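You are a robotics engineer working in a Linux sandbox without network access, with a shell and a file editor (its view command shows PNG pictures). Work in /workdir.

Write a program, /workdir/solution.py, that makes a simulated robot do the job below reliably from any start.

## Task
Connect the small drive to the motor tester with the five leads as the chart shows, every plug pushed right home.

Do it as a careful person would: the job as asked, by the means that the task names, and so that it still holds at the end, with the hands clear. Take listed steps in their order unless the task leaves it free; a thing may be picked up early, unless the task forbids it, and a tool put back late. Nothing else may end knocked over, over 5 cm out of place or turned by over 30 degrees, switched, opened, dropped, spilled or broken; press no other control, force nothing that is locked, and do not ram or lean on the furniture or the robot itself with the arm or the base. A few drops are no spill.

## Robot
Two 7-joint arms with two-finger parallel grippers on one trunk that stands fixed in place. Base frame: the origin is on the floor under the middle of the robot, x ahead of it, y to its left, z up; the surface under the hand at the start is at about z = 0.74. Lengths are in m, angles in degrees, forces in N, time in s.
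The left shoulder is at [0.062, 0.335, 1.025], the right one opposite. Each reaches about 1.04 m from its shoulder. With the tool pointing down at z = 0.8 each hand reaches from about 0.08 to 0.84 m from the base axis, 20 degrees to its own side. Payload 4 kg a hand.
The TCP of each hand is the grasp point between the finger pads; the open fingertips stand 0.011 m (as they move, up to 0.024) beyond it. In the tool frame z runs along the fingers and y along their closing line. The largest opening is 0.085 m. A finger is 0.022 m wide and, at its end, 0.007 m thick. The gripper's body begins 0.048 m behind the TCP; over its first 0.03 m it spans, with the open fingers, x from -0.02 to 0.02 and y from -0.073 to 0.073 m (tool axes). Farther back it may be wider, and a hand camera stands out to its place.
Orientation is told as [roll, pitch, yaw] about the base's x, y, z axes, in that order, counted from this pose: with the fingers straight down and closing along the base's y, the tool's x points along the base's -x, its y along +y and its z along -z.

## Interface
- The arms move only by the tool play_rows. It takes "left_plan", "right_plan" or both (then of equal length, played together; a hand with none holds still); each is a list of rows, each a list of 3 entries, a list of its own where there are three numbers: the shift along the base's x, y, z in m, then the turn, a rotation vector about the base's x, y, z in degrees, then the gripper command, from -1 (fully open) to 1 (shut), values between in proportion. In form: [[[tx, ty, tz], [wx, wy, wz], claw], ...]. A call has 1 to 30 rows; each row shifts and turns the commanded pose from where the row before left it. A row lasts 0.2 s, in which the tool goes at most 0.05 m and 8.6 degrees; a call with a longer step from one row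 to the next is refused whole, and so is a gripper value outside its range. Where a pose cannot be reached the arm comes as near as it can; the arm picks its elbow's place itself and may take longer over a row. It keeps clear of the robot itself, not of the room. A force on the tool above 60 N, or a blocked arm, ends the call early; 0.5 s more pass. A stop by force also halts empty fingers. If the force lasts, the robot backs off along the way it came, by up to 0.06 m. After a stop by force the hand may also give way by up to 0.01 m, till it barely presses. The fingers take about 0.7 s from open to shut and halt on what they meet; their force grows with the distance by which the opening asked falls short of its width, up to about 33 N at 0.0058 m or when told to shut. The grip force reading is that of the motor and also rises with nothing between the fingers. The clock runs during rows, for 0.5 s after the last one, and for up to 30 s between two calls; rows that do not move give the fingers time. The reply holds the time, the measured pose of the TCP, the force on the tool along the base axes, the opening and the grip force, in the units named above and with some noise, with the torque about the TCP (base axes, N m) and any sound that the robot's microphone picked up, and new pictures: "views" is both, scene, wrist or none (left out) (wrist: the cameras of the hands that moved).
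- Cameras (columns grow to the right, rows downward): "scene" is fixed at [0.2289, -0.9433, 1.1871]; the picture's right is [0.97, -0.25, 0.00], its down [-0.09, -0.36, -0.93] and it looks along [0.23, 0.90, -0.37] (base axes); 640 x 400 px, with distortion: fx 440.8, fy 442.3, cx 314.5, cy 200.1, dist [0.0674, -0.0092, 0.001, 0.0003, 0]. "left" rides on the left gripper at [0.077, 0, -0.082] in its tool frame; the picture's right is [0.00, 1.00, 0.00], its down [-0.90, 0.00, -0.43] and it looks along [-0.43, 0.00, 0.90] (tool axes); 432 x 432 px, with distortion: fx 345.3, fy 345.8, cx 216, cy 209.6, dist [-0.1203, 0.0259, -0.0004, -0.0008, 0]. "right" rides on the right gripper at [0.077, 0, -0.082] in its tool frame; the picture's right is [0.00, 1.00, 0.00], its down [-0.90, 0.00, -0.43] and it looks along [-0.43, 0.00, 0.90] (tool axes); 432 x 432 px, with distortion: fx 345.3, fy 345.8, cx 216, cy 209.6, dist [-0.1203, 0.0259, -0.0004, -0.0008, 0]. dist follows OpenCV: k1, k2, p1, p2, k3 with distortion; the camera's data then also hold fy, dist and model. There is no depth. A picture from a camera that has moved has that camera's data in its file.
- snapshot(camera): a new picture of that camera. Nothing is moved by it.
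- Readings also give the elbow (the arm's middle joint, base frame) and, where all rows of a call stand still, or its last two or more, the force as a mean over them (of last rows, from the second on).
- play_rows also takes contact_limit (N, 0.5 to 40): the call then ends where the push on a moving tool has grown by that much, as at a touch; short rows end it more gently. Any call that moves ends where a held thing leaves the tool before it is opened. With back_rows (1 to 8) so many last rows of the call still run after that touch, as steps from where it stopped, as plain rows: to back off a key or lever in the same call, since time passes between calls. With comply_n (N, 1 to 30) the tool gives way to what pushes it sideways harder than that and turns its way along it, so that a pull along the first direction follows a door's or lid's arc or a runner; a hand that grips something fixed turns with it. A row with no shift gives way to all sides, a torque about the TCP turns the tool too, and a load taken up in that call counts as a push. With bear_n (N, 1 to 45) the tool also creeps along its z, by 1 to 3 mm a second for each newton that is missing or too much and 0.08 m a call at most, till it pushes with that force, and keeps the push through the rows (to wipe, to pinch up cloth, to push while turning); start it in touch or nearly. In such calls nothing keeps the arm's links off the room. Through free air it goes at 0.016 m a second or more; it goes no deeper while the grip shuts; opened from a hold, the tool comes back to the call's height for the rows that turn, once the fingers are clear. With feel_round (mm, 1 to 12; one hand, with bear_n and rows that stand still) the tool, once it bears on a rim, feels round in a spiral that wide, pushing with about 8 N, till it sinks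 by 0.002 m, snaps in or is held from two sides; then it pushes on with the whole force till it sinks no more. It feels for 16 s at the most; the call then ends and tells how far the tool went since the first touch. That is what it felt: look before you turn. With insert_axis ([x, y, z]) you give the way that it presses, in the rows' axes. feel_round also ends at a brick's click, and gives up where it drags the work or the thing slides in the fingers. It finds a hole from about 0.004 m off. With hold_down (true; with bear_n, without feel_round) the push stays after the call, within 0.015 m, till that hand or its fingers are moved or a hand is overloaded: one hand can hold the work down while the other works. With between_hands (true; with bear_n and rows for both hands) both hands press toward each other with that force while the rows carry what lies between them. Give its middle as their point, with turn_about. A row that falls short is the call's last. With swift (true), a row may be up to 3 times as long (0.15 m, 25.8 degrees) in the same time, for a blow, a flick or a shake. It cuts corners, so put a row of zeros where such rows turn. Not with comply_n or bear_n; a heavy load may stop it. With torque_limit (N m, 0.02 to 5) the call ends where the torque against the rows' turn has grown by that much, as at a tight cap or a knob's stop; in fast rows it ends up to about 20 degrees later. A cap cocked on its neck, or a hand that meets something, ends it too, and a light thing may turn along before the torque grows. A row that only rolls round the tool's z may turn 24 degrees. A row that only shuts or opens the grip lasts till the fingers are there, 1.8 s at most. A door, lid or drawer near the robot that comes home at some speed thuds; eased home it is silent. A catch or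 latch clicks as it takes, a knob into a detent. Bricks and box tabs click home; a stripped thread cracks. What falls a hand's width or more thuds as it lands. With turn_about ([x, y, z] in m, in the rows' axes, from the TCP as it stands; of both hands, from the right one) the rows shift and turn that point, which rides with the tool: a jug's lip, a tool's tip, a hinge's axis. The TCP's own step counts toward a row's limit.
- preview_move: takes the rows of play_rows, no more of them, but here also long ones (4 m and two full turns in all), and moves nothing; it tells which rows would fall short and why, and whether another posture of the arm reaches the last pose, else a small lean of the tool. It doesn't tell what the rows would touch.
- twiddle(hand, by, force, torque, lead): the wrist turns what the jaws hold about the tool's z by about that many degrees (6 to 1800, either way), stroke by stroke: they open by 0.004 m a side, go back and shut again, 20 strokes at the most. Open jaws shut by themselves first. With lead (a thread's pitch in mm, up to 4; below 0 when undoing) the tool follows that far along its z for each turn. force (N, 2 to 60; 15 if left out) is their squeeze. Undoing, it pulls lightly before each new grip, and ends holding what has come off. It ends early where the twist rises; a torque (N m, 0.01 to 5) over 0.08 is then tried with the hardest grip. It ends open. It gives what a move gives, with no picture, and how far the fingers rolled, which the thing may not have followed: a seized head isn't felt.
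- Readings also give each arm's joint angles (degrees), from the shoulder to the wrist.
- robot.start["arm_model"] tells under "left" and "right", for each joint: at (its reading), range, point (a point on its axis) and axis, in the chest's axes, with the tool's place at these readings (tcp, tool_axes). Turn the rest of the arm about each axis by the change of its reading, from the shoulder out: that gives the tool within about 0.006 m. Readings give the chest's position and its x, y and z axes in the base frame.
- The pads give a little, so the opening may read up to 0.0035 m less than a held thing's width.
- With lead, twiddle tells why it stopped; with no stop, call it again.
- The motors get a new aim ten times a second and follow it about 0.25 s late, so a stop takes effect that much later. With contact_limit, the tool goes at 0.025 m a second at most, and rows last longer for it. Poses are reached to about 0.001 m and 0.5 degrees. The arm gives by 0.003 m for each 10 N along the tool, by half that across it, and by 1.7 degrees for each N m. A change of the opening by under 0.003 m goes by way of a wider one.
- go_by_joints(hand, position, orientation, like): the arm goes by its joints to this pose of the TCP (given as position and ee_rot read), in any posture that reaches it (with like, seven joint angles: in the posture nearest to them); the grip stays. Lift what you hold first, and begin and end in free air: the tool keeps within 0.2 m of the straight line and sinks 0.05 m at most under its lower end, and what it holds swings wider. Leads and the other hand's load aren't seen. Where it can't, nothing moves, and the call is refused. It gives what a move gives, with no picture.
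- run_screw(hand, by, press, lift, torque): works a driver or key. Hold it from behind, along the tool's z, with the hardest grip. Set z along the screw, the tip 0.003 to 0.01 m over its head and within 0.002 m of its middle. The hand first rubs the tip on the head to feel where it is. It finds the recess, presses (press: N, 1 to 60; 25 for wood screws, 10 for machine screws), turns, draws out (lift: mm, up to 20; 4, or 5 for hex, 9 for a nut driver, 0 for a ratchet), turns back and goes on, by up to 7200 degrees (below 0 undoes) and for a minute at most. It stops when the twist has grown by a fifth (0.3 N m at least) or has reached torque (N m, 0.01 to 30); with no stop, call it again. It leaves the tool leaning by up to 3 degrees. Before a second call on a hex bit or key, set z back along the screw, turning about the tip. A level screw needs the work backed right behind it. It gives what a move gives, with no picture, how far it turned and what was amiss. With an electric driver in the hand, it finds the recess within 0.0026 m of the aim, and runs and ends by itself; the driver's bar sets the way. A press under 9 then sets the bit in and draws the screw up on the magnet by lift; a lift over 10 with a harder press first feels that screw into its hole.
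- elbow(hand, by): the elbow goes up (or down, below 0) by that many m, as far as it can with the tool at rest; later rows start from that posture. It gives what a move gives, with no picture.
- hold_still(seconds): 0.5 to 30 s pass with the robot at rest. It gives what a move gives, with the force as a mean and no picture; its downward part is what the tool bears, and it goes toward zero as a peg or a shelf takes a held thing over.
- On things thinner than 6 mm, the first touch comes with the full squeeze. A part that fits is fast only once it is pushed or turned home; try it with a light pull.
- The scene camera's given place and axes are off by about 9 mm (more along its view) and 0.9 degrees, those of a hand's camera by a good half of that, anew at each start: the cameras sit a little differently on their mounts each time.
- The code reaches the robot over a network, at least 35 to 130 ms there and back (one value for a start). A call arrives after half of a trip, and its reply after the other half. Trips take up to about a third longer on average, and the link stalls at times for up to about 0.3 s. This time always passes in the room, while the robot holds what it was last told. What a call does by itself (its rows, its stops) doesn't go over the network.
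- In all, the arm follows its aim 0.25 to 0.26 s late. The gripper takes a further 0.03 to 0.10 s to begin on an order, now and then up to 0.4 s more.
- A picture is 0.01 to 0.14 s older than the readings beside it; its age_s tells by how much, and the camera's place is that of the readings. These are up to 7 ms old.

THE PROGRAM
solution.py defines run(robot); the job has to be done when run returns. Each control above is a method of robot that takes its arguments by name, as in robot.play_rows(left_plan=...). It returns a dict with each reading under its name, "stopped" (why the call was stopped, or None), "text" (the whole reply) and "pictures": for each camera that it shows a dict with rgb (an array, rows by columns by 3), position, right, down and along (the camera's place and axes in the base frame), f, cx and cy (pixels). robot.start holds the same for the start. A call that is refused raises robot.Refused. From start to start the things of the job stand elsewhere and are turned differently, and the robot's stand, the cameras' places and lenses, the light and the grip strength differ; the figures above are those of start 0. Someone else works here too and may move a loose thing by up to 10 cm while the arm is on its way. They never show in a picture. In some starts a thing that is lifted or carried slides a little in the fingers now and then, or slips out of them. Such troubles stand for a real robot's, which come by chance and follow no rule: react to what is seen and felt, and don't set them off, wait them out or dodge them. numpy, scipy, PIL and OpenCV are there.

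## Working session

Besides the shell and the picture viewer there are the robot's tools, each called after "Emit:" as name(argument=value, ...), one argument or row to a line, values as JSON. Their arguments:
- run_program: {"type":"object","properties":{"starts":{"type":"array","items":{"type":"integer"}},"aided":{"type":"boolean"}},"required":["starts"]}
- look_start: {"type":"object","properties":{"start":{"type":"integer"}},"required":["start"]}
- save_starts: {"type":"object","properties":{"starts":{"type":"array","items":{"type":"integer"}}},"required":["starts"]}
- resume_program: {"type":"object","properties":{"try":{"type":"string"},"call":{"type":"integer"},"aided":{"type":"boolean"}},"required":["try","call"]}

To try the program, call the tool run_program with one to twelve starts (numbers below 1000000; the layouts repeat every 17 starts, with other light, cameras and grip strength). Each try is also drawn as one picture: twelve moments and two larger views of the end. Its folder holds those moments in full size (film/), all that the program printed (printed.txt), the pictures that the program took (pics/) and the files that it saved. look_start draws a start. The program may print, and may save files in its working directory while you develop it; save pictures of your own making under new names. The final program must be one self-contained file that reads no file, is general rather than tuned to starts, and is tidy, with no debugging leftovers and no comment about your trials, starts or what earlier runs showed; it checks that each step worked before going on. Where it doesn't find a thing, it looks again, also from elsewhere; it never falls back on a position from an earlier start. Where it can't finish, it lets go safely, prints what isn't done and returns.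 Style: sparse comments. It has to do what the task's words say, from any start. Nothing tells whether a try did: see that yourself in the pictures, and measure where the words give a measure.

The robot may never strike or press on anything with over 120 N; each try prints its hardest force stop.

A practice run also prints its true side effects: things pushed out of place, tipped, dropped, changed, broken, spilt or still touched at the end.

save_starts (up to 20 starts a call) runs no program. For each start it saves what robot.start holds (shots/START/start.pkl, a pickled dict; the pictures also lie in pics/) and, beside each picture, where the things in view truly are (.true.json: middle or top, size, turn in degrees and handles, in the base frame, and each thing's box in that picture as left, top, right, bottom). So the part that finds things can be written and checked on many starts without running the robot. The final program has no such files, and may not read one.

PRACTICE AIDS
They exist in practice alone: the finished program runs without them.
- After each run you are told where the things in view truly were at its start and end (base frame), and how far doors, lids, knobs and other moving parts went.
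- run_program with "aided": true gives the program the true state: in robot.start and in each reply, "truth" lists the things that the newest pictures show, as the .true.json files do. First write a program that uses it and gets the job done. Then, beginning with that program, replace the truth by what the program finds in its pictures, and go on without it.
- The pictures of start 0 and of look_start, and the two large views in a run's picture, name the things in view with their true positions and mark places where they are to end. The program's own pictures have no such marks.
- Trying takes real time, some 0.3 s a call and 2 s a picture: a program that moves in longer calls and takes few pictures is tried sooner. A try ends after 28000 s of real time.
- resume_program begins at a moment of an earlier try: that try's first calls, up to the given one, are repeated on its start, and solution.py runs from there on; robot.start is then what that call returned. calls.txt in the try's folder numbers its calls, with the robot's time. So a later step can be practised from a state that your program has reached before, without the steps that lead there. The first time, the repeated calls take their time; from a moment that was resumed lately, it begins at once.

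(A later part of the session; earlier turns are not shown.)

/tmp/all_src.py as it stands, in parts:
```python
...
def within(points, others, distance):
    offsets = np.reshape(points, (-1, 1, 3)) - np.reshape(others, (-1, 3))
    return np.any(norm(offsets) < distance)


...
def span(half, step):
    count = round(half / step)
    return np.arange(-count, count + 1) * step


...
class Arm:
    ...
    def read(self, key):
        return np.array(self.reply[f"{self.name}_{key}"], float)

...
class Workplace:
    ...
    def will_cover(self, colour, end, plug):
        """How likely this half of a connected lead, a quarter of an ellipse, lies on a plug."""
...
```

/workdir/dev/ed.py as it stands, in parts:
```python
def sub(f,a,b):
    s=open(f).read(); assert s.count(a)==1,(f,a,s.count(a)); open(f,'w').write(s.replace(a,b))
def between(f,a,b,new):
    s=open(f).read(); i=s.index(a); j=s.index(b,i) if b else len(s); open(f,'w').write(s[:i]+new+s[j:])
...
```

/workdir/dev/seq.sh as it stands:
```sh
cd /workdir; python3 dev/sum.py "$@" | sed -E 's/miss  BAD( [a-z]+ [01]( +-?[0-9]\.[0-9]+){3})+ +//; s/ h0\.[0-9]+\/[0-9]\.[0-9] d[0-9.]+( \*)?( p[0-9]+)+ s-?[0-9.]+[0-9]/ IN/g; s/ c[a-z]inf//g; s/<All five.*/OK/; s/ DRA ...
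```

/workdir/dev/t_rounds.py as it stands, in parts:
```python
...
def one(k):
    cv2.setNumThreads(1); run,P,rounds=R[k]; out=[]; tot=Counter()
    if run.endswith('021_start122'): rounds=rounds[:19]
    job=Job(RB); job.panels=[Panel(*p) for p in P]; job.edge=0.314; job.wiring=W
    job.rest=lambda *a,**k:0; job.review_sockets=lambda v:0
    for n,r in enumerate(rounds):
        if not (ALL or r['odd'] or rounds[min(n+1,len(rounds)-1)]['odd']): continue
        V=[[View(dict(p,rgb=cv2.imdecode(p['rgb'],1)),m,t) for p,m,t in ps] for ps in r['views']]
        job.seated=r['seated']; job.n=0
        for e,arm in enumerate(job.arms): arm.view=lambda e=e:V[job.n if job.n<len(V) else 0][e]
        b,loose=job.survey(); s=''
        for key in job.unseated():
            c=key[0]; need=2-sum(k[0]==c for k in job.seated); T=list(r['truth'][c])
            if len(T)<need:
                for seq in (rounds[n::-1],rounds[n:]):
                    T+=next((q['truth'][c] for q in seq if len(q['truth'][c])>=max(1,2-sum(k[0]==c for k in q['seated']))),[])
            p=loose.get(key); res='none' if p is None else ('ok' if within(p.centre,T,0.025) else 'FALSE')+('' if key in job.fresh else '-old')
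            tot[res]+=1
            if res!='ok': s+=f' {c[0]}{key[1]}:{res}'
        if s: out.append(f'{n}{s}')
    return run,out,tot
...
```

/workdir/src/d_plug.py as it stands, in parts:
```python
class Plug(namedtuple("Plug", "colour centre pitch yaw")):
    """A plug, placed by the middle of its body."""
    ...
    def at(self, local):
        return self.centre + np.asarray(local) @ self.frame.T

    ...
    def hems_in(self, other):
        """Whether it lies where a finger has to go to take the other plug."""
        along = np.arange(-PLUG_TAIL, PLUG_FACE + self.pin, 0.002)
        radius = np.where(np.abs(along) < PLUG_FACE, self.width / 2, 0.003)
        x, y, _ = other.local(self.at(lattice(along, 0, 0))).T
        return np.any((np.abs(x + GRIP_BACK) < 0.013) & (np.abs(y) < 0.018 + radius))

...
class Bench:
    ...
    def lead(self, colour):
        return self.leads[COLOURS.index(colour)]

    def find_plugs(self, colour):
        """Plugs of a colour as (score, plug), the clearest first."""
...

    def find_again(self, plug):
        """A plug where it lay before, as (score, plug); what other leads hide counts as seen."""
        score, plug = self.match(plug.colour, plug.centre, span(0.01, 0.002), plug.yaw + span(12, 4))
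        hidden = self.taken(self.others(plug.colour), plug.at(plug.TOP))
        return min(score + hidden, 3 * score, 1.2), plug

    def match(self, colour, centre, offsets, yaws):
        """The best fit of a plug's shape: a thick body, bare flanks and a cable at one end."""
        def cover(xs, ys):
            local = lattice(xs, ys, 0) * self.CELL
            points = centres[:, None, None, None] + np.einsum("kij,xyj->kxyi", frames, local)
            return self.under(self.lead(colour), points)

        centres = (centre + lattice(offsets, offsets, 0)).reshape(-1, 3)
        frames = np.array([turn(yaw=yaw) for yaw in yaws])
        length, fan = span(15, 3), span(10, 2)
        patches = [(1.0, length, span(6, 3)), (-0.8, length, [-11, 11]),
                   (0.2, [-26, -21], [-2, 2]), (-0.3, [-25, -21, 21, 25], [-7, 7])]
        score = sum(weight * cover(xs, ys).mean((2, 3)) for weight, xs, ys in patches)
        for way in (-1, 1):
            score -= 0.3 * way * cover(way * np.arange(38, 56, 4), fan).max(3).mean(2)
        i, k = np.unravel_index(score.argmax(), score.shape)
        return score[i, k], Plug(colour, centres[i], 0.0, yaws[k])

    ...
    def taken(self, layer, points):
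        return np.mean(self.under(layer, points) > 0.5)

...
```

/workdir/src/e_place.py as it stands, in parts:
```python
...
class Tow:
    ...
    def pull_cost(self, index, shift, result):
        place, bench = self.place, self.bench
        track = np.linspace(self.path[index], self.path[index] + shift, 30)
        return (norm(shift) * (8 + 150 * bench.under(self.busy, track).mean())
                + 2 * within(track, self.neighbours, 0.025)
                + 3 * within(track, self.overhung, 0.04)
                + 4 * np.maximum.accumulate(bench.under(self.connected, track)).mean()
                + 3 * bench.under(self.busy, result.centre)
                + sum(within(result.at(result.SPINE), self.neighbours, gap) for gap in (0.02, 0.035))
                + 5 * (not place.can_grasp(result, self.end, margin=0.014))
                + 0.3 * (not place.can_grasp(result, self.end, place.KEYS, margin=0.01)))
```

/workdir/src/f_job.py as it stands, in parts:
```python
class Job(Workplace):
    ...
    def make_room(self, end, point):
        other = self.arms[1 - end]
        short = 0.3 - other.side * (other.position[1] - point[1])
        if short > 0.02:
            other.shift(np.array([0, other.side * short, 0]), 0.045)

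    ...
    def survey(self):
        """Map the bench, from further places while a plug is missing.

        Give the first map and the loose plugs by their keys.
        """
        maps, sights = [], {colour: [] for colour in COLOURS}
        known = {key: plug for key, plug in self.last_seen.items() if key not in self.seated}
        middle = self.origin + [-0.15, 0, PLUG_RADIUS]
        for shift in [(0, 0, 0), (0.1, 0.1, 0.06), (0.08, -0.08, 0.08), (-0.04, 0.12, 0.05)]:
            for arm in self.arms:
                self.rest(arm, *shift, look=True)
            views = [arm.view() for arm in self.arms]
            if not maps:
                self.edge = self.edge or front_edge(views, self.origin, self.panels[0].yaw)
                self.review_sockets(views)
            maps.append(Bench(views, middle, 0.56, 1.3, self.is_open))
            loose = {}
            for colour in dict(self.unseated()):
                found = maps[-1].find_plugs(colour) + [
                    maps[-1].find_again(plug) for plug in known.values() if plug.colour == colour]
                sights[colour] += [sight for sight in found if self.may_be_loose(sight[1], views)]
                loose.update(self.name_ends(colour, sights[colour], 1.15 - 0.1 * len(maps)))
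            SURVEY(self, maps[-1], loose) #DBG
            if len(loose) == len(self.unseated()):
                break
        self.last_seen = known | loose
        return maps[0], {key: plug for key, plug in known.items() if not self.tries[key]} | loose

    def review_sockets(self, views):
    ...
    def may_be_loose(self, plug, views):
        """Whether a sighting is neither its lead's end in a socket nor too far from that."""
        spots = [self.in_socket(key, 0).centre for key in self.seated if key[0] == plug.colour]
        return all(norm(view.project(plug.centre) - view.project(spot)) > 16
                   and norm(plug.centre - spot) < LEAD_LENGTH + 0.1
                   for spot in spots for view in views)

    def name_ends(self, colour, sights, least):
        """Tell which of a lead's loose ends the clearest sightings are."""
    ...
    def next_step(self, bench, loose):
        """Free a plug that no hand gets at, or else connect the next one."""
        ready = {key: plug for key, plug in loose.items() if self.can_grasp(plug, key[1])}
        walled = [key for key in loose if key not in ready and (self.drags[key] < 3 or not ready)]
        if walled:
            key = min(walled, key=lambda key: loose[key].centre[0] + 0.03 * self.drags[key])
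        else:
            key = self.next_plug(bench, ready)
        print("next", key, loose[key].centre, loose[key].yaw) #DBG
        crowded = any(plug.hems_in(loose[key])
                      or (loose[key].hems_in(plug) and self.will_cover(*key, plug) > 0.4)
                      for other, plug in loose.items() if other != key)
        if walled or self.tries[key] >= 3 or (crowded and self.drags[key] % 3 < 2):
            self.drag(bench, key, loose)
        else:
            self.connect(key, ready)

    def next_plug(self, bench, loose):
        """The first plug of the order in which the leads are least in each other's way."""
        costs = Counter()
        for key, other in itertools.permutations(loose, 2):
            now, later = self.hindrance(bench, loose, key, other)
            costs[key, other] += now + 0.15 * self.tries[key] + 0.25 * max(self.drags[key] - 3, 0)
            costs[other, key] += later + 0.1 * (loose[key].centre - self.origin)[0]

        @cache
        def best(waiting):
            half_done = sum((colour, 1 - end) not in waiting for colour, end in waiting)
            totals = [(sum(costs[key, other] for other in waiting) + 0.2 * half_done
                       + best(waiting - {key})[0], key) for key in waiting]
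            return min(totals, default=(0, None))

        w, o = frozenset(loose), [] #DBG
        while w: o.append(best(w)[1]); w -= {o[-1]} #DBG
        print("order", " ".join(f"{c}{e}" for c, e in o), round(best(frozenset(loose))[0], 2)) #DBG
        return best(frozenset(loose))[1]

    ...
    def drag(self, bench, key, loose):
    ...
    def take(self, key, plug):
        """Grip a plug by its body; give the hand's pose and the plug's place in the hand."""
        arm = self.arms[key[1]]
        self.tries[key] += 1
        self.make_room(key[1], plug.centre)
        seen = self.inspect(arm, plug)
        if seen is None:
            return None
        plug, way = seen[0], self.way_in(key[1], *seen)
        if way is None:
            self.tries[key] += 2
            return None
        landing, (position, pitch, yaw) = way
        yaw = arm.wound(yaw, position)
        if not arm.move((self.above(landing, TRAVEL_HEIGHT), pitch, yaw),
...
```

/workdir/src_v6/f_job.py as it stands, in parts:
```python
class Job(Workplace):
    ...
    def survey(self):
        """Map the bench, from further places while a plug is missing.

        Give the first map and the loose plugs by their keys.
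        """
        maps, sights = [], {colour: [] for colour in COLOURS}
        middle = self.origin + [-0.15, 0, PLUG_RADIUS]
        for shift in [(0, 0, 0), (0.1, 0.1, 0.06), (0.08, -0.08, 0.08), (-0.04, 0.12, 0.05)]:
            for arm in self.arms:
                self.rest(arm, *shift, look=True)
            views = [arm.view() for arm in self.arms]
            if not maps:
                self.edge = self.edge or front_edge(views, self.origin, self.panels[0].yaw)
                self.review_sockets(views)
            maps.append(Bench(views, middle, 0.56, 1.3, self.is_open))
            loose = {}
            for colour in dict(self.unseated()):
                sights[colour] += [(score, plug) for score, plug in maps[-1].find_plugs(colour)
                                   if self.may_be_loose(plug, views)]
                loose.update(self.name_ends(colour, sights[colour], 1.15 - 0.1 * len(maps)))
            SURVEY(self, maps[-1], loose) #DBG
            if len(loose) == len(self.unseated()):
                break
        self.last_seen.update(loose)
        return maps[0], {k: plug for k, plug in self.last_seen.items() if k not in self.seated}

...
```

```bash
cd /workdir && cat > /tmp/e.py <<'EOF'
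exec(open('dev/ed.py').read())
sub(E,'''                + sum(within(result.at(result.SPINE), self.neighbours, gap) for gap in (0.02, 0.035))
''','''                + sum(within(result.at(Plug.SPINE), self.neighbours, gap) for gap in (0.02, 0.035))
''')
sub(J,'''                found = maps[-1].find_plugs(colour) + [
                    maps[-1].find_again(plug) for plug in known.values() if plug.colour == colour]
                sights[colour] += [sight for sight in found if self.may_be_loose(sight[1], views)]
                loose.update(self.name_ends(colour, sights[colour], 1.15 - 0.1 * len(maps)))
''','''                sights[colour] += [(score, plug) for score, plug in maps[-1].find_plugs(colour)
                                   if self.may_be_loose(plug, views)]
                clear = self.name_ends(colour, sights[colour], 1.2)
                covered = [maps[0].find_again(plug) for key, plug in known.items()
                           if key[0] == colour and key not in clear]
                loose |= self.name_ends(colour, sights[colour] + covered, 1.15 - 0.1 * len(maps))
''')
sub(J,'''        return maps[0], {key: plug for key, plug in known.items() if not self.tries[key]} | loose
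''','''        return maps[0], known | loose
''')
sub(J,'''        self.tries[key] += 1
        self.make_room(key[1], plug.centre)
''','''        self.tries[key] += 1
        del self.last_seen[key]
        self.make_room(key[1], plug.centre)
''')
between(D,'    def find_again','    def match(self, colour','''    def find_again(self, plug):
        """The best (score, plug) where a plug lay before; there, half of it in view will do."""
        score, plug = self.match(plug.colour, plug.centre, span(0.015, 0.003),
                                 plug.yaw + span(16, 4))
        return 2 * score, plug

''')
between(J,'        crowded = any(','            self.drag(bench, key, loose)','''        crowded = self.is_crowded(bench, key, loose) and self.drags[key] % 3 < 2
        if walled or crowded or self.tries[key] >= 3:
''')
sub(J,'''    def next_plug(self''','''    def is_crowded(self, bench, key, loose):
        """Whether a plug is mostly covered, is hemmed in, or would lay its lead on a neighbour."""
        plug = loose[key]
        return bench.taken(bench.lead(plug.colour), plug.at(plug.TOP)) < 0.6 or any(
            other.hems_in(plug) or (plug.hems_in(other) and self.will_cover(*key, other) > 0.4)
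            for other in loose.values() if other is not plug)

    def next_plug(self''')
EOF
python3 /tmp/e.py; grep -n "def find_again" -A10 src/d_plug.py; grep -n "def next_step" -A26 src/f_job.py; awk 'length>100 && !/#DBG/ {print FILENAME": "FNR}' src/*.py; sh dev/build.sh
sed -i "s/            tot\[res\]+=1/            if p is not None and (sh:=b.taken(b.lead(c),p.at(p.TOP)))<0.7: res+=f'-{sh:.1f}'\n            tot[res]+=1/" dev/t_rounds.py; OMP_NUM_THREADS=1 timeout 570 python3 dev/t_rounds.py all
```

```text
175:    def find_again(self, plug):
176-        """The best (score, plug) where a plug lay before; there, half of it in view will do."""
177-        score, plug = self.match(plug.colour, plug.centre, span(0.015, 0.003),
178-                                 plug.yaw + span(16, 4))
179-        return 2 * score, plug
180-
181-    def match(self, colour, centre, offsets, yaws):
182-        """The best fit of a plug's shape: a thick body, bare flanks and a cable at one end."""
183-        def cover(xs, ys):
184-            local = lattice(xs, ys, 0) * self.CELL
185-            points = centres[:, None, None, None] + np.einsum("kij,xyj->kxyi", frames, local)
152:    def next_step(self, bench, loose):
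153-        """Free a plug that no hand gets at, or else connect the next one."""
154-        ready = {key: plug for key, plug in loose.items() if self.can_grasp(plug, key[1])}
155-        walled = [key for key in loose if key not in ready and (self.drags[key] < 3 or not ready)]
156-        if walled:
157-            key = min(walled, key=lambda key: loose[key].centre[0] + 0.03 * self.drags[key])
158-        else:
159-            key = self.next_plug(bench, ready)
160-        print("next", key, loose[key].centre, loose[key].yaw) #DBG
161-        crowded = self.is_crowded(bench, key, loose) and self.drags[key] % 3 < 2
162-        if walled or crowded or self.tries[key] >= 3:
163-            self.drag(bench, key, loose)
164-        else:
165-            self.connect(key, ready)
166-
167-    def is_crowded(self, bench, key, loose):
168-        """Whether a plug is mostly covered, is hemmed in, or would lay its lead on a neighbour."""
169-        plug = loose[key]
170-        return bench.taken(bench.lead(plug.colour), plug.at(plug.TOP)) < 0.6 or any(
171-            other.hems_in(plug) or (plug.hems_in(other) and self.will_cover(*key, other) > 0.4)
172-            for other in loose.values() if other is not plug)
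173-
174-    def next_plug(self, bench, loose):
175-        """The first plug of the order in which the leads are least in each other's way."""
176-        costs = Counter()
177-        for key, other in itertools.permutations(loose, 2):
178-            now, later = self.hindrance(bench, loose, key, other)
1408 solution.py
020_start106 16 b0:ok-0.3
020_start116 13 w0:ok-0.6
020_start117 0 b1:FALSE-0.6
021_start122 15 b1:ok-0.3 w1:ok-0.0
021_start123 23 w1:ok-0.5
021_start131 4 g0:ok-0.6
021_start134 0 b1:FALSE-0.5 | 13 w0:ok-0.7
022_start123 9 g1:FALSE | 10 g1:FALSE | 11 g1:FALSE | 12 g1:FALSE | 13 g1:FALSE | 14 g1:FALSE | 15 g1:FALSE | 16 g1:FALSE | 17 g1:FALSE | 18 g1:FALSE | 19 g1:FALSE-0.5 | 20 g1:FALSE-0.6 | 21 g1:FALSE-0.7 | 22 g1:FALSE-0.6
022_start135 10 g0:ok-0.3 | 19 r1:ok-0.6
023_start123 6 g0:ok-0.7 | 7 g0:ok-0.5 | 8 g0:ok-0.4 | 9 g0:ok-0.5 | 10 g0:ok-0.2 | 11 g0:ok-0.2 | 12 g0:ok-0.2 | 13 g0:FALSE-0.6 | 14 g0:FALSE-0.6 | 15 g0:FALSE-0.6 | 16 g0:FALSE-0.6 | 17 g0:FALSE-0.6 | 18 g0:FALSE-0.7 | 19 g0:FALSE-0.6 | 20 g0:FALSE-0.6 | 21 g0:FALSE-0.6
023_start140 6 g0:ok-0.3 | 7 g0:ok-0.3 | 8 g0:ok-0.3 | 9 g0:ok-0.3 | 10 g0:FALSE-0.5 | 11 g0:FALSE-0.5 | 12 g0:FALSE-0.5 | 13 g0:FALSE-0.4
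Counter({'ok': 3800, 'FALSE-0.6': 11, 'FALSE': 10, 'ok-0.3': 7, 'FALSE-0.5': 5, 'ok-0.6': 3, 'ok-0.5': 3, 'ok-0.2': 3, 'ok-0.7': 2, 'FALSE-0.7': 2, 'ok-0.0': 1, 'ok-0.4': 1, 'FALSE-0.4': 1})
```

Emit:
run_program(
  starts=[157,174,191,151,168,142,150,156,152,148,141,143],
  aided=true,
)

```text
start 157: the program ran to its end; ended at 729 s after 297 calls; force stops 0; side effects: none; picture: runs/024_start157/film.png
truly, at the start (base frame, m): blue lead middle [0.24, 0.005, 0.743]; blue plug middle [0.234, 0.287, 0.747], turned 1.0 degrees; blue plug middle [0.245, -0.277, 0.747], turned -179.0 degrees; white lead middle [0.31, 0.163, 0.743]; white plug middle [0.3, 0.442, 0.747], turned 2.0 degrees; white plug middle [0.32, -0.117, 0.747], turned -178.0 degrees; red lead middle [0.44, -0.051, 0.743]; red plug middle [0.465, 0.229, 0.747], turned -5.0 degrees; red plug middle [0.419, -0.331, 0.747], turned 176.0 degrees; green lead middle [0.449, -0.043, 0.744]; green plug middle [0.403, 0.235, 0.747], turned 7.0 degrees; green plug middle [0.49, -0.321, 0.747], turned -175.0 degrees; yellow lead middle [0.38, 0.09, 0.743]; yellow plug middle [0.389, 0.371, 0.747], turned -2.0 degrees; yellow plug middle [0.371, -0.192, 0.747], turned 178.0 degrees; wiring chart middle [0.793, 0.05, 0.963], turned -90.0 degrees
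truly, at the end (base frame, m): blue lead middle [0.36, 0.058, 0.764]; blue plug middle [0.496, 0.2, 0.796], turned -90.0 degrees; blue plug middle [0.496, -0.055, 0.796], turned -90.0 degrees; white lead middle [0.365, -0.034, 0.77]; white plug middle [0.493, 0.11, 0.796], turned -90.0 degrees; white plug middle [0.494, -0.19, 0.796], turned -90.0 degrees; red lead middle [0.396, 0.084, 0.772]; red plug middle [0.496, 0.29, 0.796], turned 90.0 degrees; red plug middle [0.496, -0.1, 0.796], turned -90.0 degrees; green lead middle [0.371, 0.063, 0.764]; green plug middle [0.496, 0.155, 0.796], turned -104.0 degrees; green plug middle [0.496, -0.01, 0.796], turned -90.0 degrees; yellow lead middle [0.388, 0.055, 0.77]; yellow plug middle [0.496, 0.245, 0.796], turned -90.0 degrees; yellow plug middle [0.496, -0.145, 0.796], turned -90.0 degrees
All five leads are connected as the chart shows, and every plug is home.

start 174: the program ran to its end; ended at 776 s after 308 calls; force stops 0; side effects: none; picture: runs/024_start174/film.png
truly, at the start (base frame, m): blue lead middle [0.24, 0.005, 0.743]; blue plug middle [0.234, 0.286, 0.747], turned 1.0 degrees; blue plug middle [0.245, -0.277, 0.747], turned -179.0 degrees; white lead middle [0.31, 0.163, 0.743]; white plug middle [0.3, 0.442, 0.747], turned 2.0 degrees; white plug middle [0.32, -0.117, 0.747], turned -178.0 degrees; red lead middle [0.44, -0.052, 0.743]; red plug middle [0.465, 0.229, 0.747], turned -5.0 degrees; red plug middle [0.419, -0.332, 0.747], turned 176.0 degrees; green lead middle [0.449, -0.043, 0.744]; green plug middle [0.403, 0.235, 0.747], turned 7.0 degrees; green plug middle [0.49, -0.322, 0.747], turned -175.0 degrees; yellow lead middle [0.38, 0.089, 0.743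]; yellow plug middle [0.389, 0.371, 0.747], turned -2.0 degrees; yellow plug middle [0.371, -0.192, 0.747], turned 178.0 degrees; wiring chart middle [0.793, 0.05, 0.963], turned -90.0 degrees
truly, at the end (base frame, m): blue lead middle [0.363, 0.052, 0.764]; blue plug middle [0.496, 0.2, 0.796], turned -90.0 degrees; blue plug middle [0.496, -0.055, 0.796], turned -90.0 degrees; white lead middle [0.365, -0.037, 0.768]; white plug middle [0.493, 0.11, 0.796], turned -90.0 degrees; white plug middle [0.493, -0.19, 0.795], turned -90.0 degrees; red lead middle [0.398, 0.08, 0.771]; red plug middle [0.496, 0.29, 0.796], turned 90.0 degrees; red plug middle [0.496, -0.1, 0.796], turned -90.0 degrees; green lead middle [0.388, 0.037, 0.766]; green plug middle [0.496, 0.155, 0.796], turned -90.0 degrees; green plug middle [0.496, -0.01, 0.796], turned -90.0 degrees; yellow lead middle [0.389, 0.057, 0.769]; yellow plug middle [0.496, 0.245, 0.796], turned -90.0 degrees; yellow plug middle [0.496, -0.145, 0.796], turned -90.0 degrees
All five leads are connected as the chart shows, and every plug is home.

start 191: the program ran to its end; ended at 767 s after 304 calls; force stops 0; side effects: none; picture: runs/024_start191/film.png
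truly, at the start (base frame, m): blue lead middle [0.24, 0.005, 0.743]; blue plug middle [0.234, 0.287, 0.747], turned 1.0 degrees; blue plug middle [0.245, -0.277, 0.747], turned -179.0 degrees; white lead middle [0.31, 0.163, 0.743]; white plug middle [0.3, 0.442, 0.747], turned 2.0 degrees; white plug middle [0.32, -0.117, 0.747], turned -178.0 degrees; red lead middle [0.44, -0.051, 0.743]; red plug middle [0.465, 0.229, 0.747], turned -5.0 degrees; red plug middle [0.419, -0.331, 0.747], turned 176.0 degrees; green lead middle [0.449, -0.043, 0.744]; green plug middle [0.403, 0.235, 0.747], turned 7.0 degrees; green plug middle [0.49, -0.321, 0.747], turned -175.0 degrees; yellow lead middle [0.38, 0.09, 0.743]; yellow plug middle [0.389, 0.371, 0.747], turned -2.0 degrees; yellow plug middle [0.371, -0.192, 0.747], turned 178.0 degrees; wiring chart middle [0.793, 0.05, 0.963], turned -90.0 degrees
truly, at the end (base frame, m): blue lead middle [0.36, 0.062, 0.765]; blue plug middle [0.496, 0.2, 0.796], turned -90.0 degrees; blue plug middle [0.496, -0.055, 0.796], turned -90.0 degrees; white lead middle [0.365, -0.035, 0.769]; white plug middle [0.493, 0.11, 0.797], turned -90.0 degrees; white plug middle [0.494, -0.19, 0.796], turned -90.0 degrees; red lead middle [0.395, 0.085, 0.769]; red plug middle [0.496, 0.29, 0.796], turned 90.0 degrees; red plug middle [0.496, -0.1, 0.796], turned -90.0 degrees; green lead middle [0.38, 0.059, 0.771]; green plug middle [0.496, 0.155, 0.796], turned 89.0 degrees; green plug middle [0.496, -0.01, 0.796], turned -90.0 degrees; yellow lead middle [0.39, 0.045, 0.768]; yellow plug middle [0.496, 0.245, 0.796], turned -90.0 degrees; yellow plug middle [0.496, -0.145, 0.796], turned -90.0 degrees
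All five leads are connected as the chart shows, and every plug is home.

start 151: the program ran to its end; ended at 743 s after 304 calls; force stops 0; side effects: none; picture: runs/024_start151/film.png
truly, at the start (base frame, m): blue lead middle [0.474, -0.011, 0.744]; blue plug middle [0.426, 0.266, 0.747], turned 10.0 degrees; blue plug middle [0.519, -0.289, 0.748], turned -175.0 degrees; white lead middle [0.54, -0.066, 0.743]; white plug middle [0.596, 0.206, 0.747], turned -10.0 degrees; white plug middle [0.47, -0.335, 0.747], turned 168.0 degrees; red lead middle [0.505, -0.009, 0.745]; red plug middle [0.487, 0.271, 0.747], turned 4.0 degrees; red plug middle [0.562, -0.283, 0.747], turned -159.0 degrees; green lead middle [0.556, -0.112, 0.75]; green plug middle [0.566, 0.158, 0.748], turned 14.0 degrees; green plug middle [0.551, -0.377, 0.749], turned -151.0 degrees; yellow lead middle [0.637, -0.063, 0.743]; yellow plug middle [0.64, 0.219, 0.747], turned -1.0 degrees; yellow plug middle [0.633, -0.345, 0.747], turned 179.0 degrees
truly, at the end (base frame, m): blue lead middle [0.512, -0.099, 0.765]; blue plug middle [0.646, 0.05, 0.796], turned -90.0 degrees; blue plug middle [0.646, -0.205, 0.796], turned -89.0 degrees; white lead middle [0.538, -0.151, 0.77]; white plug middle [0.643, -0.04, 0.796], turned -90.0 degrees; white plug middle [0.644, -0.34, 0.796], turned -90.0 degrees; red lead middle [0.539, -0.054, 0.768]; red plug middle [0.646, 0.14, 0.796], turned -89.0 degrees; red plug middle [0.646, -0.25, 0.796], turned -43.0 degrees; green lead middle [0.505, -0.106, 0.768]; green plug middle [0.646, 0.005, 0.796], turned -90.0 degrees; green plug middle [0.646, -0.16, 0.796], turned -90.0 degrees; yellow lead middle [0.542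, -0.101, 0.765]; yellow plug middle [0.646, 0.095, 0.796], turned -90.0 degrees; yellow plug middle [0.646, -0.295, 0.796], turned -90.0 degrees
All five leads are connected as the chart shows, and every plug is home.

start 168: the program ran to its end; ended at 726 s after 297 calls; force stops 0; side effects: none; picture: runs/024_start168/film.png
truly, at the start (base frame, m): blue lead middle [0.474, -0.011, 0.744]; blue plug middle [0.426, 0.266, 0.747], turned 10.0 degrees; blue plug middle [0.519, -0.289, 0.748], turned -175.0 degrees; white lead middle [0.54, -0.066, 0.743]; white plug middle [0.596, 0.206, 0.747], turned -10.0 degrees; white plug middle [0.47, -0.335, 0.747], turned 168.0 degrees; red lead middle [0.505, -0.009, 0.745]; red plug middle [0.487, 0.271, 0.747], turned 4.0 degrees; red plug middle [0.562, -0.283, 0.747], turned -159.0 degrees; green lead middle [0.556, -0.112, 0.75]; green plug middle [0.566, 0.158, 0.748], turned 14.0 degrees; green plug middle [0.551, -0.377, 0.749], turned -151.0 degrees; yellow lead middle [0.637, -0.063, 0.743]; yellow plug middle [0.64, 0.219, 0.747], turned -1.0 degrees; yellow plug middle [0.633, -0.345, 0.747], turned 179.0 degrees
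truly, at the end (base frame, m): blue lead middle [0.517, -0.106, 0.766]; blue plug middle [0.646, 0.05, 0.796], turned -90.0 degrees; blue plug middle [0.646, -0.205, 0.796], turned -90.0 degrees; white lead middle [0.531, -0.168, 0.762]; white plug middle [0.643, -0.04, 0.795], turned -90.0 degrees; white plug middle [0.643, -0.34, 0.795], turned -90.0 degrees; red lead middle [0.538, -0.056, 0.768]; red plug middle [0.646, 0.14, 0.796], turned 147.0 degrees; red plug middle [0.646, -0.25, 0.796], turned -89.0 degrees; green lead middle [0.508, -0.116, 0.768]; green plug middle [0.646, 0.005, 0.796], turned -90.0 degrees; green plug middle [0.646, -0.16, 0.796], turned -90.0 degrees; yellow lead middle [0.539, -0.103, 0.768]; yellow plug middle [0.646, 0.095, 0.796], turned -90.0 degrees; yellow plug middle [0.646, -0.295, 0.796], turned -90.0 degrees
All five leads are connected as the chart shows, and every plug is home.

start 142: the program ran to its end; ended at 774 s after 312 calls; force stops 0; side effects: none; picture: runs/024_start142/film.png
truly, at the start (base frame, m): blue lead middle [0.334, 0.004, 0.743]; blue plug middle [0.322, 0.286, 0.747], turned 2.0 degrees; blue plug middle [0.346, -0.278, 0.747], turned -178.0 degrees; white lead middle [0.542, -0.092, 0.744]; white plug middle [0.585, 0.181, 0.747], turned 3.0 degrees; white plug middle [0.469, -0.36, 0.747], turned 169.0 degrees; red lead middle [0.514, 0.132, 0.746]; red plug middle [0.508, 0.412, 0.747], turned -5.0 degrees; red plug middle [0.574, -0.142, 0.748], turned -170.0 degrees; green lead middle [0.517, 0.08, 0.743]; green plug middle [0.584, 0.352, 0.747], turned -8.0 degrees; green plug middle [0.483, -0.191, 0.747], turned -170.0 degrees; yellow lead middle [0.52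, 0.071, 0.747]; yellow plug middle [0.484, 0.35, 0.747], turned 5.0 degrees; yellow plug middle [0.554, -0.205, 0.748], turned 176.0 degrees
truly, at the end (base frame, m): blue lead middle [0.458, 0.078, 0.77]; blue plug middle [0.596, 0.2, 0.796], turned -90.0 degrees; blue plug middle [0.596, -0.055, 0.796], turned -90.0 degrees; white lead middle [0.468, -0.04, 0.763]; white plug middle [0.593, 0.11, 0.796], turned -90.0 degrees; white plug middle [0.593, -0.19, 0.796], turned -90.0 degrees; red lead middle [0.494, 0.097, 0.765]; red plug middle [0.596, 0.29, 0.796], turned -89.0 degrees; red plug middle [0.596, -0.1, 0.796], turned -90.0 degrees; green lead middle [0.451, 0.064, 0.765]; green plug middle [0.596, 0.155, 0.796], turned -90.0 degrees; green plug middle [0.596, -0.01, 0.796], turned -90.0 degrees; yellow lead middle [0.488, 0.05, 0.771]; yellow plug middle [0.596, 0.245, 0.796], turned -90.0 degrees; yellow plug middle [0.596, -0.145, 0.796], turned -90.0 degrees
All five leads are connected as the chart shows, and every plug is home.

start 150: the program ran to its end; ended at 650 s after 274 calls; force stops 0; side effects: none; picture: runs/024_start150/film.png
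truly, at the start (base frame, m): blue lead middle [0.284, 0.023, 0.743]; blue plug middle [0.27, 0.304, 0.747], turned 3.0 degrees; blue plug middle [0.298, -0.259, 0.747], turned -177.0 degrees; white lead middle [0.424, -0.055, 0.744]; white plug middle [0.469, 0.22, 0.748], turned -15.0 degrees; white plug middle [0.387, -0.332, 0.747], turned 172.0 degrees; red lead middle [0.39, 0.108, 0.743]; red plug middle [0.392, 0.39, 0.747], turned 0.0 degrees; red plug middle [0.388, -0.174, 0.747], turned 180.0 degrees; green lead middle [0.545, -0.117, 0.743]; green plug middle [0.547, 0.165, 0.747], turned -1.0 degrees; green plug middle [0.542, -0.399, 0.747], turned 179.0 degrees; yellow lead middle [0.458, 0.02, 0.743]; yellow plug middle [0.451, 0.301, 0.747], turned -6.0 degrees; yellow plug middle [0.466, -0.261, 0.747], turned -179.0 degrees; wiring chart middle [0.843, 0.0, 0.963], turned -90.0 degrees
truly, at the end (base frame, m): blue lead middle [0.409, 0.025, 0.766]; blue plug middle [0.546, 0.15, 0.796], turned -90.0 degrees; blue plug middle [0.546, -0.105, 0.796], turned -90.0 degrees; white lead middle [0.417, -0.092, 0.763]; white plug middle [0.543, 0.06, 0.796], turned -90.0 degrees; white plug middle [0.544, -0.24, 0.796], turned -90.0 degrees; red lead middle [0.44, 0.037, 0.771]; red plug middle [0.546, 0.24, 0.796], turned -90.0 degrees; red plug middle [0.546, -0.15, 0.796], turned -90.0 degrees; green lead middle [0.465, 0.002, 0.778]; green plug middle [0.546, 0.105, 0.796], turned 90.0 degrees; green plug middle [0.546, -0.06, 0.796], turned -90.0 degrees; yellow lead middle [0.441, 0.004, 0.766]; yellow plug middle [0.546, 0.195, 0.796], turned -90.0 degrees; yellow plug middle [0.546, -0.195, 0.796], turned -90.0 degrees
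All five leads are connected as the chart shows, and every plug is home.

start 156: the program ran to its end; ended at 706 s after 292 calls; force stops 0; side effects: none; picture: runs/024_start156/film.png
truly, at the start (base frame, m): blue lead middle [0.424, -0.189, 0.743]; blue plug middle [0.387, 0.091, 0.747], turned 8.0 degrees; blue plug middle [0.461, -0.469, 0.747], turned -172.0 degrees; white lead middle [0.434, -0.01, 0.744]; white plug middle [0.433, 0.27, 0.747], turned 1.0 degrees; white plug middle [0.415, -0.288, 0.748], turned 168.0 degrees; red lead middle [0.586, -0.214, 0.743]; red plug middle [0.637, 0.063, 0.747], turned -2.0 degrees; red plug middle [0.529, -0.489, 0.747], turned 170.0 degrees; green lead middle [0.573, 0.006, 0.744]; green plug middle [0.538, 0.284, 0.747], turned 8.0 degrees; green plug middle [0.643, -0.263, 0.747], turned -167.0 degrees; yellow lead middle [0.568, -0.005, 0.744]; yellow plug middle [0.597, 0.274, 0.747], turned -6.0 degrees; yellow plug middle [0.585, -0.283, 0.748], turned -170.0 degrees
truly, at the end (base frame, m): blue lead middle [0.516, -0.105, 0.772]; blue plug middle [0.646, 0.05, 0.796], turned -90.0 degrees; blue plug middle [0.646, -0.205, 0.796], turned -90.0 degrees; white lead middle [0.52, -0.167, 0.773]; white plug middle [0.643, -0.039, 0.797], turned -91.0 degrees; white plug middle [0.644, -0.34, 0.796], turned -90.0 degrees; red lead middle [0.544, -0.063, 0.766]; red plug middle [0.646, 0.14, 0.796], turned 114.0 degrees; red plug middle [0.646, -0.25, 0.796], turned -90.0 degrees; green lead middle [0.506, -0.062, 0.772]; green plug middle [0.646, 0.005, 0.796], turned -90.0 degrees; green plug middle [0.646, -0.16, 0.796], turned 89.0 degrees; yellow lead middle [0.536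, -0.103, 0.778]; yellow plug middle [0.646, 0.095, 0.796], turned -90.0 degrees; yellow plug middle [0.646, -0.295, 0.796], turned -90.0 degrees
All five leads are connected as the chart shows, and every plug is home.

start 152: the program ran to its end; ended at 614 s after 261 calls; force stops 0; side effects: none; picture: runs/024_start152/film.png
truly, at the start (base frame, m): blue lead middle [0.391, 0.088, 0.743]; blue plug middle [0.439, 0.366, 0.747], turned -10.0 degrees; blue plug middle [0.343, -0.19, 0.747], turned 170.0 degrees; white lead middle [0.484, 0.1, 0.743]; white plug middle [0.492, 0.372, 0.747], turned 15.0 degrees; white plug middle [0.468, -0.17, 0.747], turned -165.0 degrees; red lead middle [0.511, -0.105, 0.743]; red plug middle [0.592, 0.165, 0.747], turned -16.0 degrees; red plug middle [0.448, -0.379, 0.747], turned 173.0 degrees; green lead middle [0.472, -0.049, 0.746]; green plug middle [0.465, 0.232, 0.747], turned -7.0 degrees; green plug middle [0.501, -0.329, 0.747], turned -178.0 degrees; yellow lead middle [0.556, 0.079, 0.745]; yellow plug middle [0.593, 0.359, 0.747], turned -7.0 degrees; yellow plug middle [0.516, -0.2, 0.747], turned 172.0 degrees
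truly, at the end (base frame, m): blue lead middle [0.458, 0.027, 0.769]; blue plug middle [0.596, 0.15, 0.796], turned -90.0 degrees; blue plug middle [0.596, -0.105, 0.796], turned -90.0 degrees; white lead middle [0.482, -0.061, 0.769]; white plug middle [0.593, 0.06, 0.796], turned -90.0 degrees; white plug middle [0.593, -0.24, 0.796], turned -90.0 degrees; red lead middle [0.492, 0.037, 0.765]; red plug middle [0.596, 0.24, 0.796], turned -90.0 degrees; red plug middle [0.596, -0.15, 0.796], turned -90.0 degrees; green lead middle [0.458, -0.01, 0.767]; green plug middle [0.596, 0.105, 0.796], turned -90.0 degrees; green plug middle [0.596, -0.06, 0.796], turned -90.0 degrees; yellow lead middle [0.49, 0.003, 0.767]; yellow plug middle [0.596, 0.195, 0.796], turned -90.0 degrees; yellow plug middle [0.596, -0.195, 0.796], turned 50.0 degrees
All five leads are connected as the chart shows, and every plug is home.

start 148: the program ran to its end; ended at 696 s after 295 calls; force stops 0; side effects: none; picture: runs/024_start148/film.png
truly, at the start (base frame, m): blue lead middle [0.321, -0.05, 0.743]; blue plug middle [0.324, 0.232, 0.747], turned -1.0 degrees; blue plug middle [0.318, -0.332, 0.747], turned 179.0 degrees; white lead middle [0.344, -0.131, 0.743]; white plug middle [0.352, 0.148, 0.747], turned -2.0 degrees; white plug middle [0.336, -0.41, 0.747], turned 178.0 degrees; red lead middle [0.392, 0.051, 0.743]; red plug middle [0.392, 0.333, 0.747], turned 0.0 degrees; red plug middle [0.393, -0.231, 0.747], turned -180.0 degrees; green lead middle [0.487, -0.063, 0.743]; green plug middle [0.443, 0.214, 0.747], turned 10.0 degrees; green plug middle [0.546, -0.337, 0.747], turned -173.0 degrees; yellow lead middle [0.536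, 0.054, 0.744]; yellow plug middle [0.59, 0.331, 0.747], turned -12.0 degrees; yellow plug middle [0.462, -0.217, 0.748], turned 160.0 degrees; wiring chart middle [0.843, -0.05, 0.963], turned -90.0 degrees
truly, at the end (base frame, m): blue lead middle [0.407, -0.023, 0.771]; blue plug middle [0.546, 0.1, 0.796], turned -90.0 degrees; blue plug middle [0.546, -0.155, 0.796], turned -90.0 degrees; white lead middle [0.416, -0.137, 0.768]; white plug middle [0.543, 0.01, 0.796], turned -90.0 degrees; white plug middle [0.543, -0.29, 0.796], turned -90.0 degrees; red lead middle [0.439, -0.007, 0.775]; red plug middle [0.546, 0.19, 0.796], turned -90.0 degrees; red plug middle [0.546, -0.2, 0.796], turned -90.0 degrees; green lead middle [0.408, -0.021, 0.763]; green plug middle [0.546, 0.055, 0.796], turned 126.0 degrees; green plug middle [0.546, -0.11, 0.796], turned -90.0 degrees; yellow lead middle [0.441, -0.048, 0.764]; yellow plug middle [0.546, 0.145, 0.796], turned -90.0 degrees; yellow plug middle [0.546, -0.245, 0.796], turned -89.0 degrees
All five leads are connected as the chart shows, and every plug is home.

start 141: the program ran to its end; ended at 608 s after 261 calls; force stops 0; side effects: none; picture: runs/024_start141/film.png
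truly, at the start (base frame, m): blue lead middle [0.337, -0.039, 0.743]; blue plug middle [0.343, 0.243, 0.747], turned -1.0 degrees; blue plug middle [0.332, -0.321, 0.747], turned 179.0 degrees; white lead middle [0.403, -0.04, 0.743]; white plug middle [0.403, 0.239, 0.747], turned 0.0 degrees; white plug middle [0.404, -0.32, 0.747], turned -180.0 degrees; red lead middle [0.535, -0.196, 0.743]; red plug middle [0.573, 0.082, 0.747], turned -1.0 degrees; red plug middle [0.487, -0.473, 0.747], turned 174.0 degrees; green lead middle [0.522, -0.092, 0.746]; green plug middle [0.484, 0.184, 0.747], turned -7.0 degrees; green plug middle [0.588, -0.363, 0.747], turned -173.0 degrees; yellow lead middle [0.486, 0.013, 0.745]; yellow plug middle [0.498, 0.293, 0.747], turned -178.0 degrees; yellow plug middle [0.521, -0.254, 0.753], turned 30.0 degrees
truly, at the end (base frame, m): blue lead middle [0.458, -0.066, 0.779]; blue plug middle [0.596, 0.05, 0.796], turned -90.0 degrees; blue plug middle [0.596, -0.205, 0.796], turned -90.0 degrees; white lead middle [0.467, -0.188, 0.765]; white plug middle [0.593, -0.04, 0.796], turned -90.0 degrees; white plug middle [0.594, -0.34, 0.796], turned -90.0 degrees; red lead middle [0.5, -0.071, 0.766]; red plug middle [0.596, 0.14, 0.796], turned -80.0 degrees; red plug middle [0.596, -0.25, 0.796], turned -90.0 degrees; green lead middle [0.488, -0.116, 0.77]; green plug middle [0.596, 0.005, 0.796], turned -59.0 degrees; green plug middle [0.596, -0.16, 0.796], turned -90.0 degrees; yellow lead middle [0.494, -0.101, 0.771]; yellow plug middle [0.596, 0.095, 0.796], turned 90.0 degrees; yellow plug middle [0.596, -0.295, 0.796], turned 90.0 degrees
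All five leads are connected as the chart shows, and every plug is home.

start 143: the program ran to its end; ended at 715 s after 288 calls; force stops 0; side effects: none; picture: runs/024_start143/film.png
truly, at the start (base frame, m): blue lead middle [0.402, -0.092, 0.743]; blue plug middle [0.404, 0.19, 0.747], turned 0.0 degrees; blue plug middle [0.399, -0.374, 0.747], turned 180.0 degrees; white lead middle [0.381, 0.002, 0.743]; white plug middle [0.375, 0.281, 0.747], turned 1.0 degrees; white plug middle [0.386, -0.278, 0.747], turned -179.0 degrees; red lead middle [0.584, 0.013, 0.743]; red plug middle [0.557, 0.294, 0.747], turned 6.0 degrees; red plug middle [0.611, -0.268, 0.747], turned -174.0 degrees; green lead middle [0.623, -0.16, 0.743]; green plug middle [0.622, 0.122, 0.747], turned 0.0 degrees; green plug middle [0.625, -0.442, 0.747], turned -180.0 degrees; yellow lead middle [0.64, -0.069, 0.743]; yellow plug middle [0.63, 0.213, 0.747], turned 2.0 degrees; yellow plug middle [0.65, -0.351, 0.747], turned -178.0 degrees
truly, at the end (base frame, m): blue lead middle [0.508, -0.077, 0.77]; blue plug middle [0.646, 0.05, 0.796], turned -90.0 degrees; blue plug middle [0.646, -0.205, 0.796], turned -90.0 degrees; white lead middle [0.514, -0.186, 0.773]; white plug middle [0.643, -0.04, 0.797], turned -90.0 degrees; white plug middle [0.644, -0.34, 0.796], turned -90.0 degrees; red lead middle [0.54, -0.055, 0.77]; red plug middle [0.646, 0.14, 0.796], turned -90.0 degrees; red plug middle [0.646, -0.25, 0.796], turned -90.0 degrees; green lead middle [0.502, -0.085, 0.765]; green plug middle [0.646, 0.005, 0.796], turned -90.0 degrees; green plug middle [0.646, -0.16, 0.796], turned -90.0 degrees; yellow lead middle [0.541, -0.103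, 0.766]; yellow plug middle [0.646, 0.095, 0.796], turned -89.0 degrees; yellow plug middle [0.646, -0.295, 0.796], turned -90.0 degrees
All five leads are connected as the chart shows, and every plug is home.
```

```bash
cd /workdir; cp -r src src_v7; for r in runs/024*; do sh dev/seq.sh $r; done | grep -v '^$' | cut -c1-900
```

```text
== runs/024_start141 | 1 red0~1.7 | 2 green1~1.4 | 3 green1 IN | 4 green0 IN | 5 yellow0 IN | 6 yellow1 IN | 7 red1 IN | 8 red0 IN | 9 white0 <both True> IN IN | 10 blue1 IN | 11 blue0 IN.......... OK | 
== runs/024_start142 | 1 yellow1~3.9 | 2 red1~0.7 | 3 white0~1.0 | 4 green0~1.0 | 5 red0 IN | 6 white0~0.8 | 7 red1 IN | 8 white0 w0.33/0.00 h0.77/10.7 | 9 yellow1 w0.07/0.00 IN | 10 yellow0 IN | 11 green1 IN | 12 white1 <both True> IN IN | 13 green0 h0.70/7.1 d0.3 * d17.1 p5 p8 s-0.5 | 14 blue0 IN | 15 blue1 IN.......... OK | 
== runs/024_start143 | 1 red1~1.7 | 2 green0~2.8 | 3 green1~1.0 | 4 yellow0~1.0 | 5 yellow1~1.4 | 6 yellow1 w0.13/0.00 IN | 7 yellow0 IN | 8 red0 IN | 9 red1 IN | 10 green1 IN | 11 green0 IN | 12 blue1 IN | 13 blue0 IN | 14 white0 <both True> IN IN.......... OK | 
== runs/024_start148 | 1 green1~1.2 | 2 yellow0~7.5 | 3 yellow0~2.3 | 4 yellow0 IN | 5 yellow1 w0.04/0.00 IN | 6 green1 IN | 7 green0 IN | 8 red0 IN | 9 red1 IN | 10 white0 h0.83/6.1 d1.2 * d10.8 p6 p8 s0.7 | 11 white1 h0.66/10.6 | 12 white1 IN | 13 blue1 IN | 14 blue0 IN.......... OK | 
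== runs/024_start150 | 1 blue0~0.7 | 2 green0~2.2 | 3 green1~0.7 | 4 green1 IN | 5 white0 w0.13/0.00 IN | 6 green0 IN | 7 red0 IN | 8 red1 w0.07/0.00 IN | 9 yellow0 IN | 10 yellow1 IN | 11 white1 IN | 12 blue1 IN | 13 blue0 IN.......... OK | 
== runs/024_start151 | 3 white0~3.0 | 4 yellow1~1.2 | 5 yellow0~3.6 | 6 yellow0 w0.05/0.00 IN | 7 green1 IN | 8 red0 IN | 9 red1 w0.02/0.00 IN | 10 yellow1 IN | 11 green0~4.6 | 12 green0 w0.30/0.24 | 13 green0~0.9 | 14 green0 w0.08/0.00 IN | 15 blue0 IN | 16 blue1 IN | 17 white0 <both True> IN IN.......... OK | 
== runs/024_start152 | 1 red0~3.0 | 2 yellow0~0.8 | 3 green1 IN | 4 green0 IN | 5 white0 <both True> IN IN | 6 red0 IN | 7 yellow0 IN | 8 yellow1 IN | 9 red1 IN | 10 blue0 h0.69/3.0 d2.9 d14.4 * p4 p8 s-1.5 | 11 blue1 IN.......... OK | 
== runs/024_start156 | 1 yellow1~1.3 | 2 red0~2.1 | 3 green1~1.0 | 4 green0 IN | 5 green1 IN | 6 red1 IN | 7 red0 w0.01/0.00 IN | 8 yellow0 IN | 9 yellow1 w0.07/0.06 | 10 blue0 IN | 11 yellow1~2.0 | 12 yellow1 w0.08/0.00 h0.71/1.4 d2.5 d13.6 * p5 p8 s-2.1 | 13 blue1 IN | 14 white0 <both True> h0.81/3.1 d1.2 d9.1 * p5 p4 p12 s0.5 IN.......... OK | 
== runs/024_start157 | 1 blue0~1.2 | 2 blue1~1.2 | 3 red0~3.0 | 4 green1~0.5 | 5 red1 IN | 6 red0~1.1 | 7 blue0 IN | 8 blue1 IN | 9 green1 IN | 10 green0 w0.19/0.00 h0.71/3.1 d6.5 * p-1 p6 p8 s-3.0 | 11 red0 IN | 12 yellow0 IN | 13 yellow1 IN | 14 white0 <both True> IN IN.......... OK | 
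== runs/024_start168 | 4 white0~2.9 | 5 yellow1~1.2 | 6 yellow0~3.1 | 7 green1 IN | 8 green0 w0.21/0.00 h0.74/6.2 d0.7 d12.6 * p4 p8 s-1.0 | 9 yellow0~4.5 | 10 red1 IN | 11 yellow1 h0.70/3.6 d3.0 d14.9 * p4 p7 p15 s-2.5 | 12 yellow0 IN | 13 red0 IN | 14 blue0 h0.69/2.2 d2.5 * d18.1 p5 p8 s-1.2 | 15 blue1 IN | 16 white1 IN | 17 white0 IN.......... OK | 
== runs/024_start174 | 1 blue0~1.2 | 2 blue1~1.2 | 3 red0~2.9 | 4 green1~0.5 | 5 red1 IN | 6 red0~1.2 | 7 blue0 IN | 8 blue1 IN | 9 green1 IN | 10 green0 w0.25/0.16 <ahead 0.035> <pick failed -0.0290 0.0030 0.0213 0.7687> | 11 green0 w0.22/0.16 <ahead 0.035> IN | 12 red0 IN | 13 yellow0 IN | 14 yellow1 IN | 15 white0 <both True> IN IN.......... OK | 
== runs/024_start191 | 1 blue0~1.0 | 2 blue1~1.2 | 3 red0~3.0 | 4 red1 IN | 5 red0~1.2 | 6 green1 IN | 7 red0~1.7 | 8 red0~0.9 | 9 red0 IN | 10 yellow0 IN | 11 yellow1 IN | 12 blue1 IN | 13 blue0 w0.11/0.00 IN | 14 green0 IN | 15 white0 <both True> IN IN.......... OK | 
```

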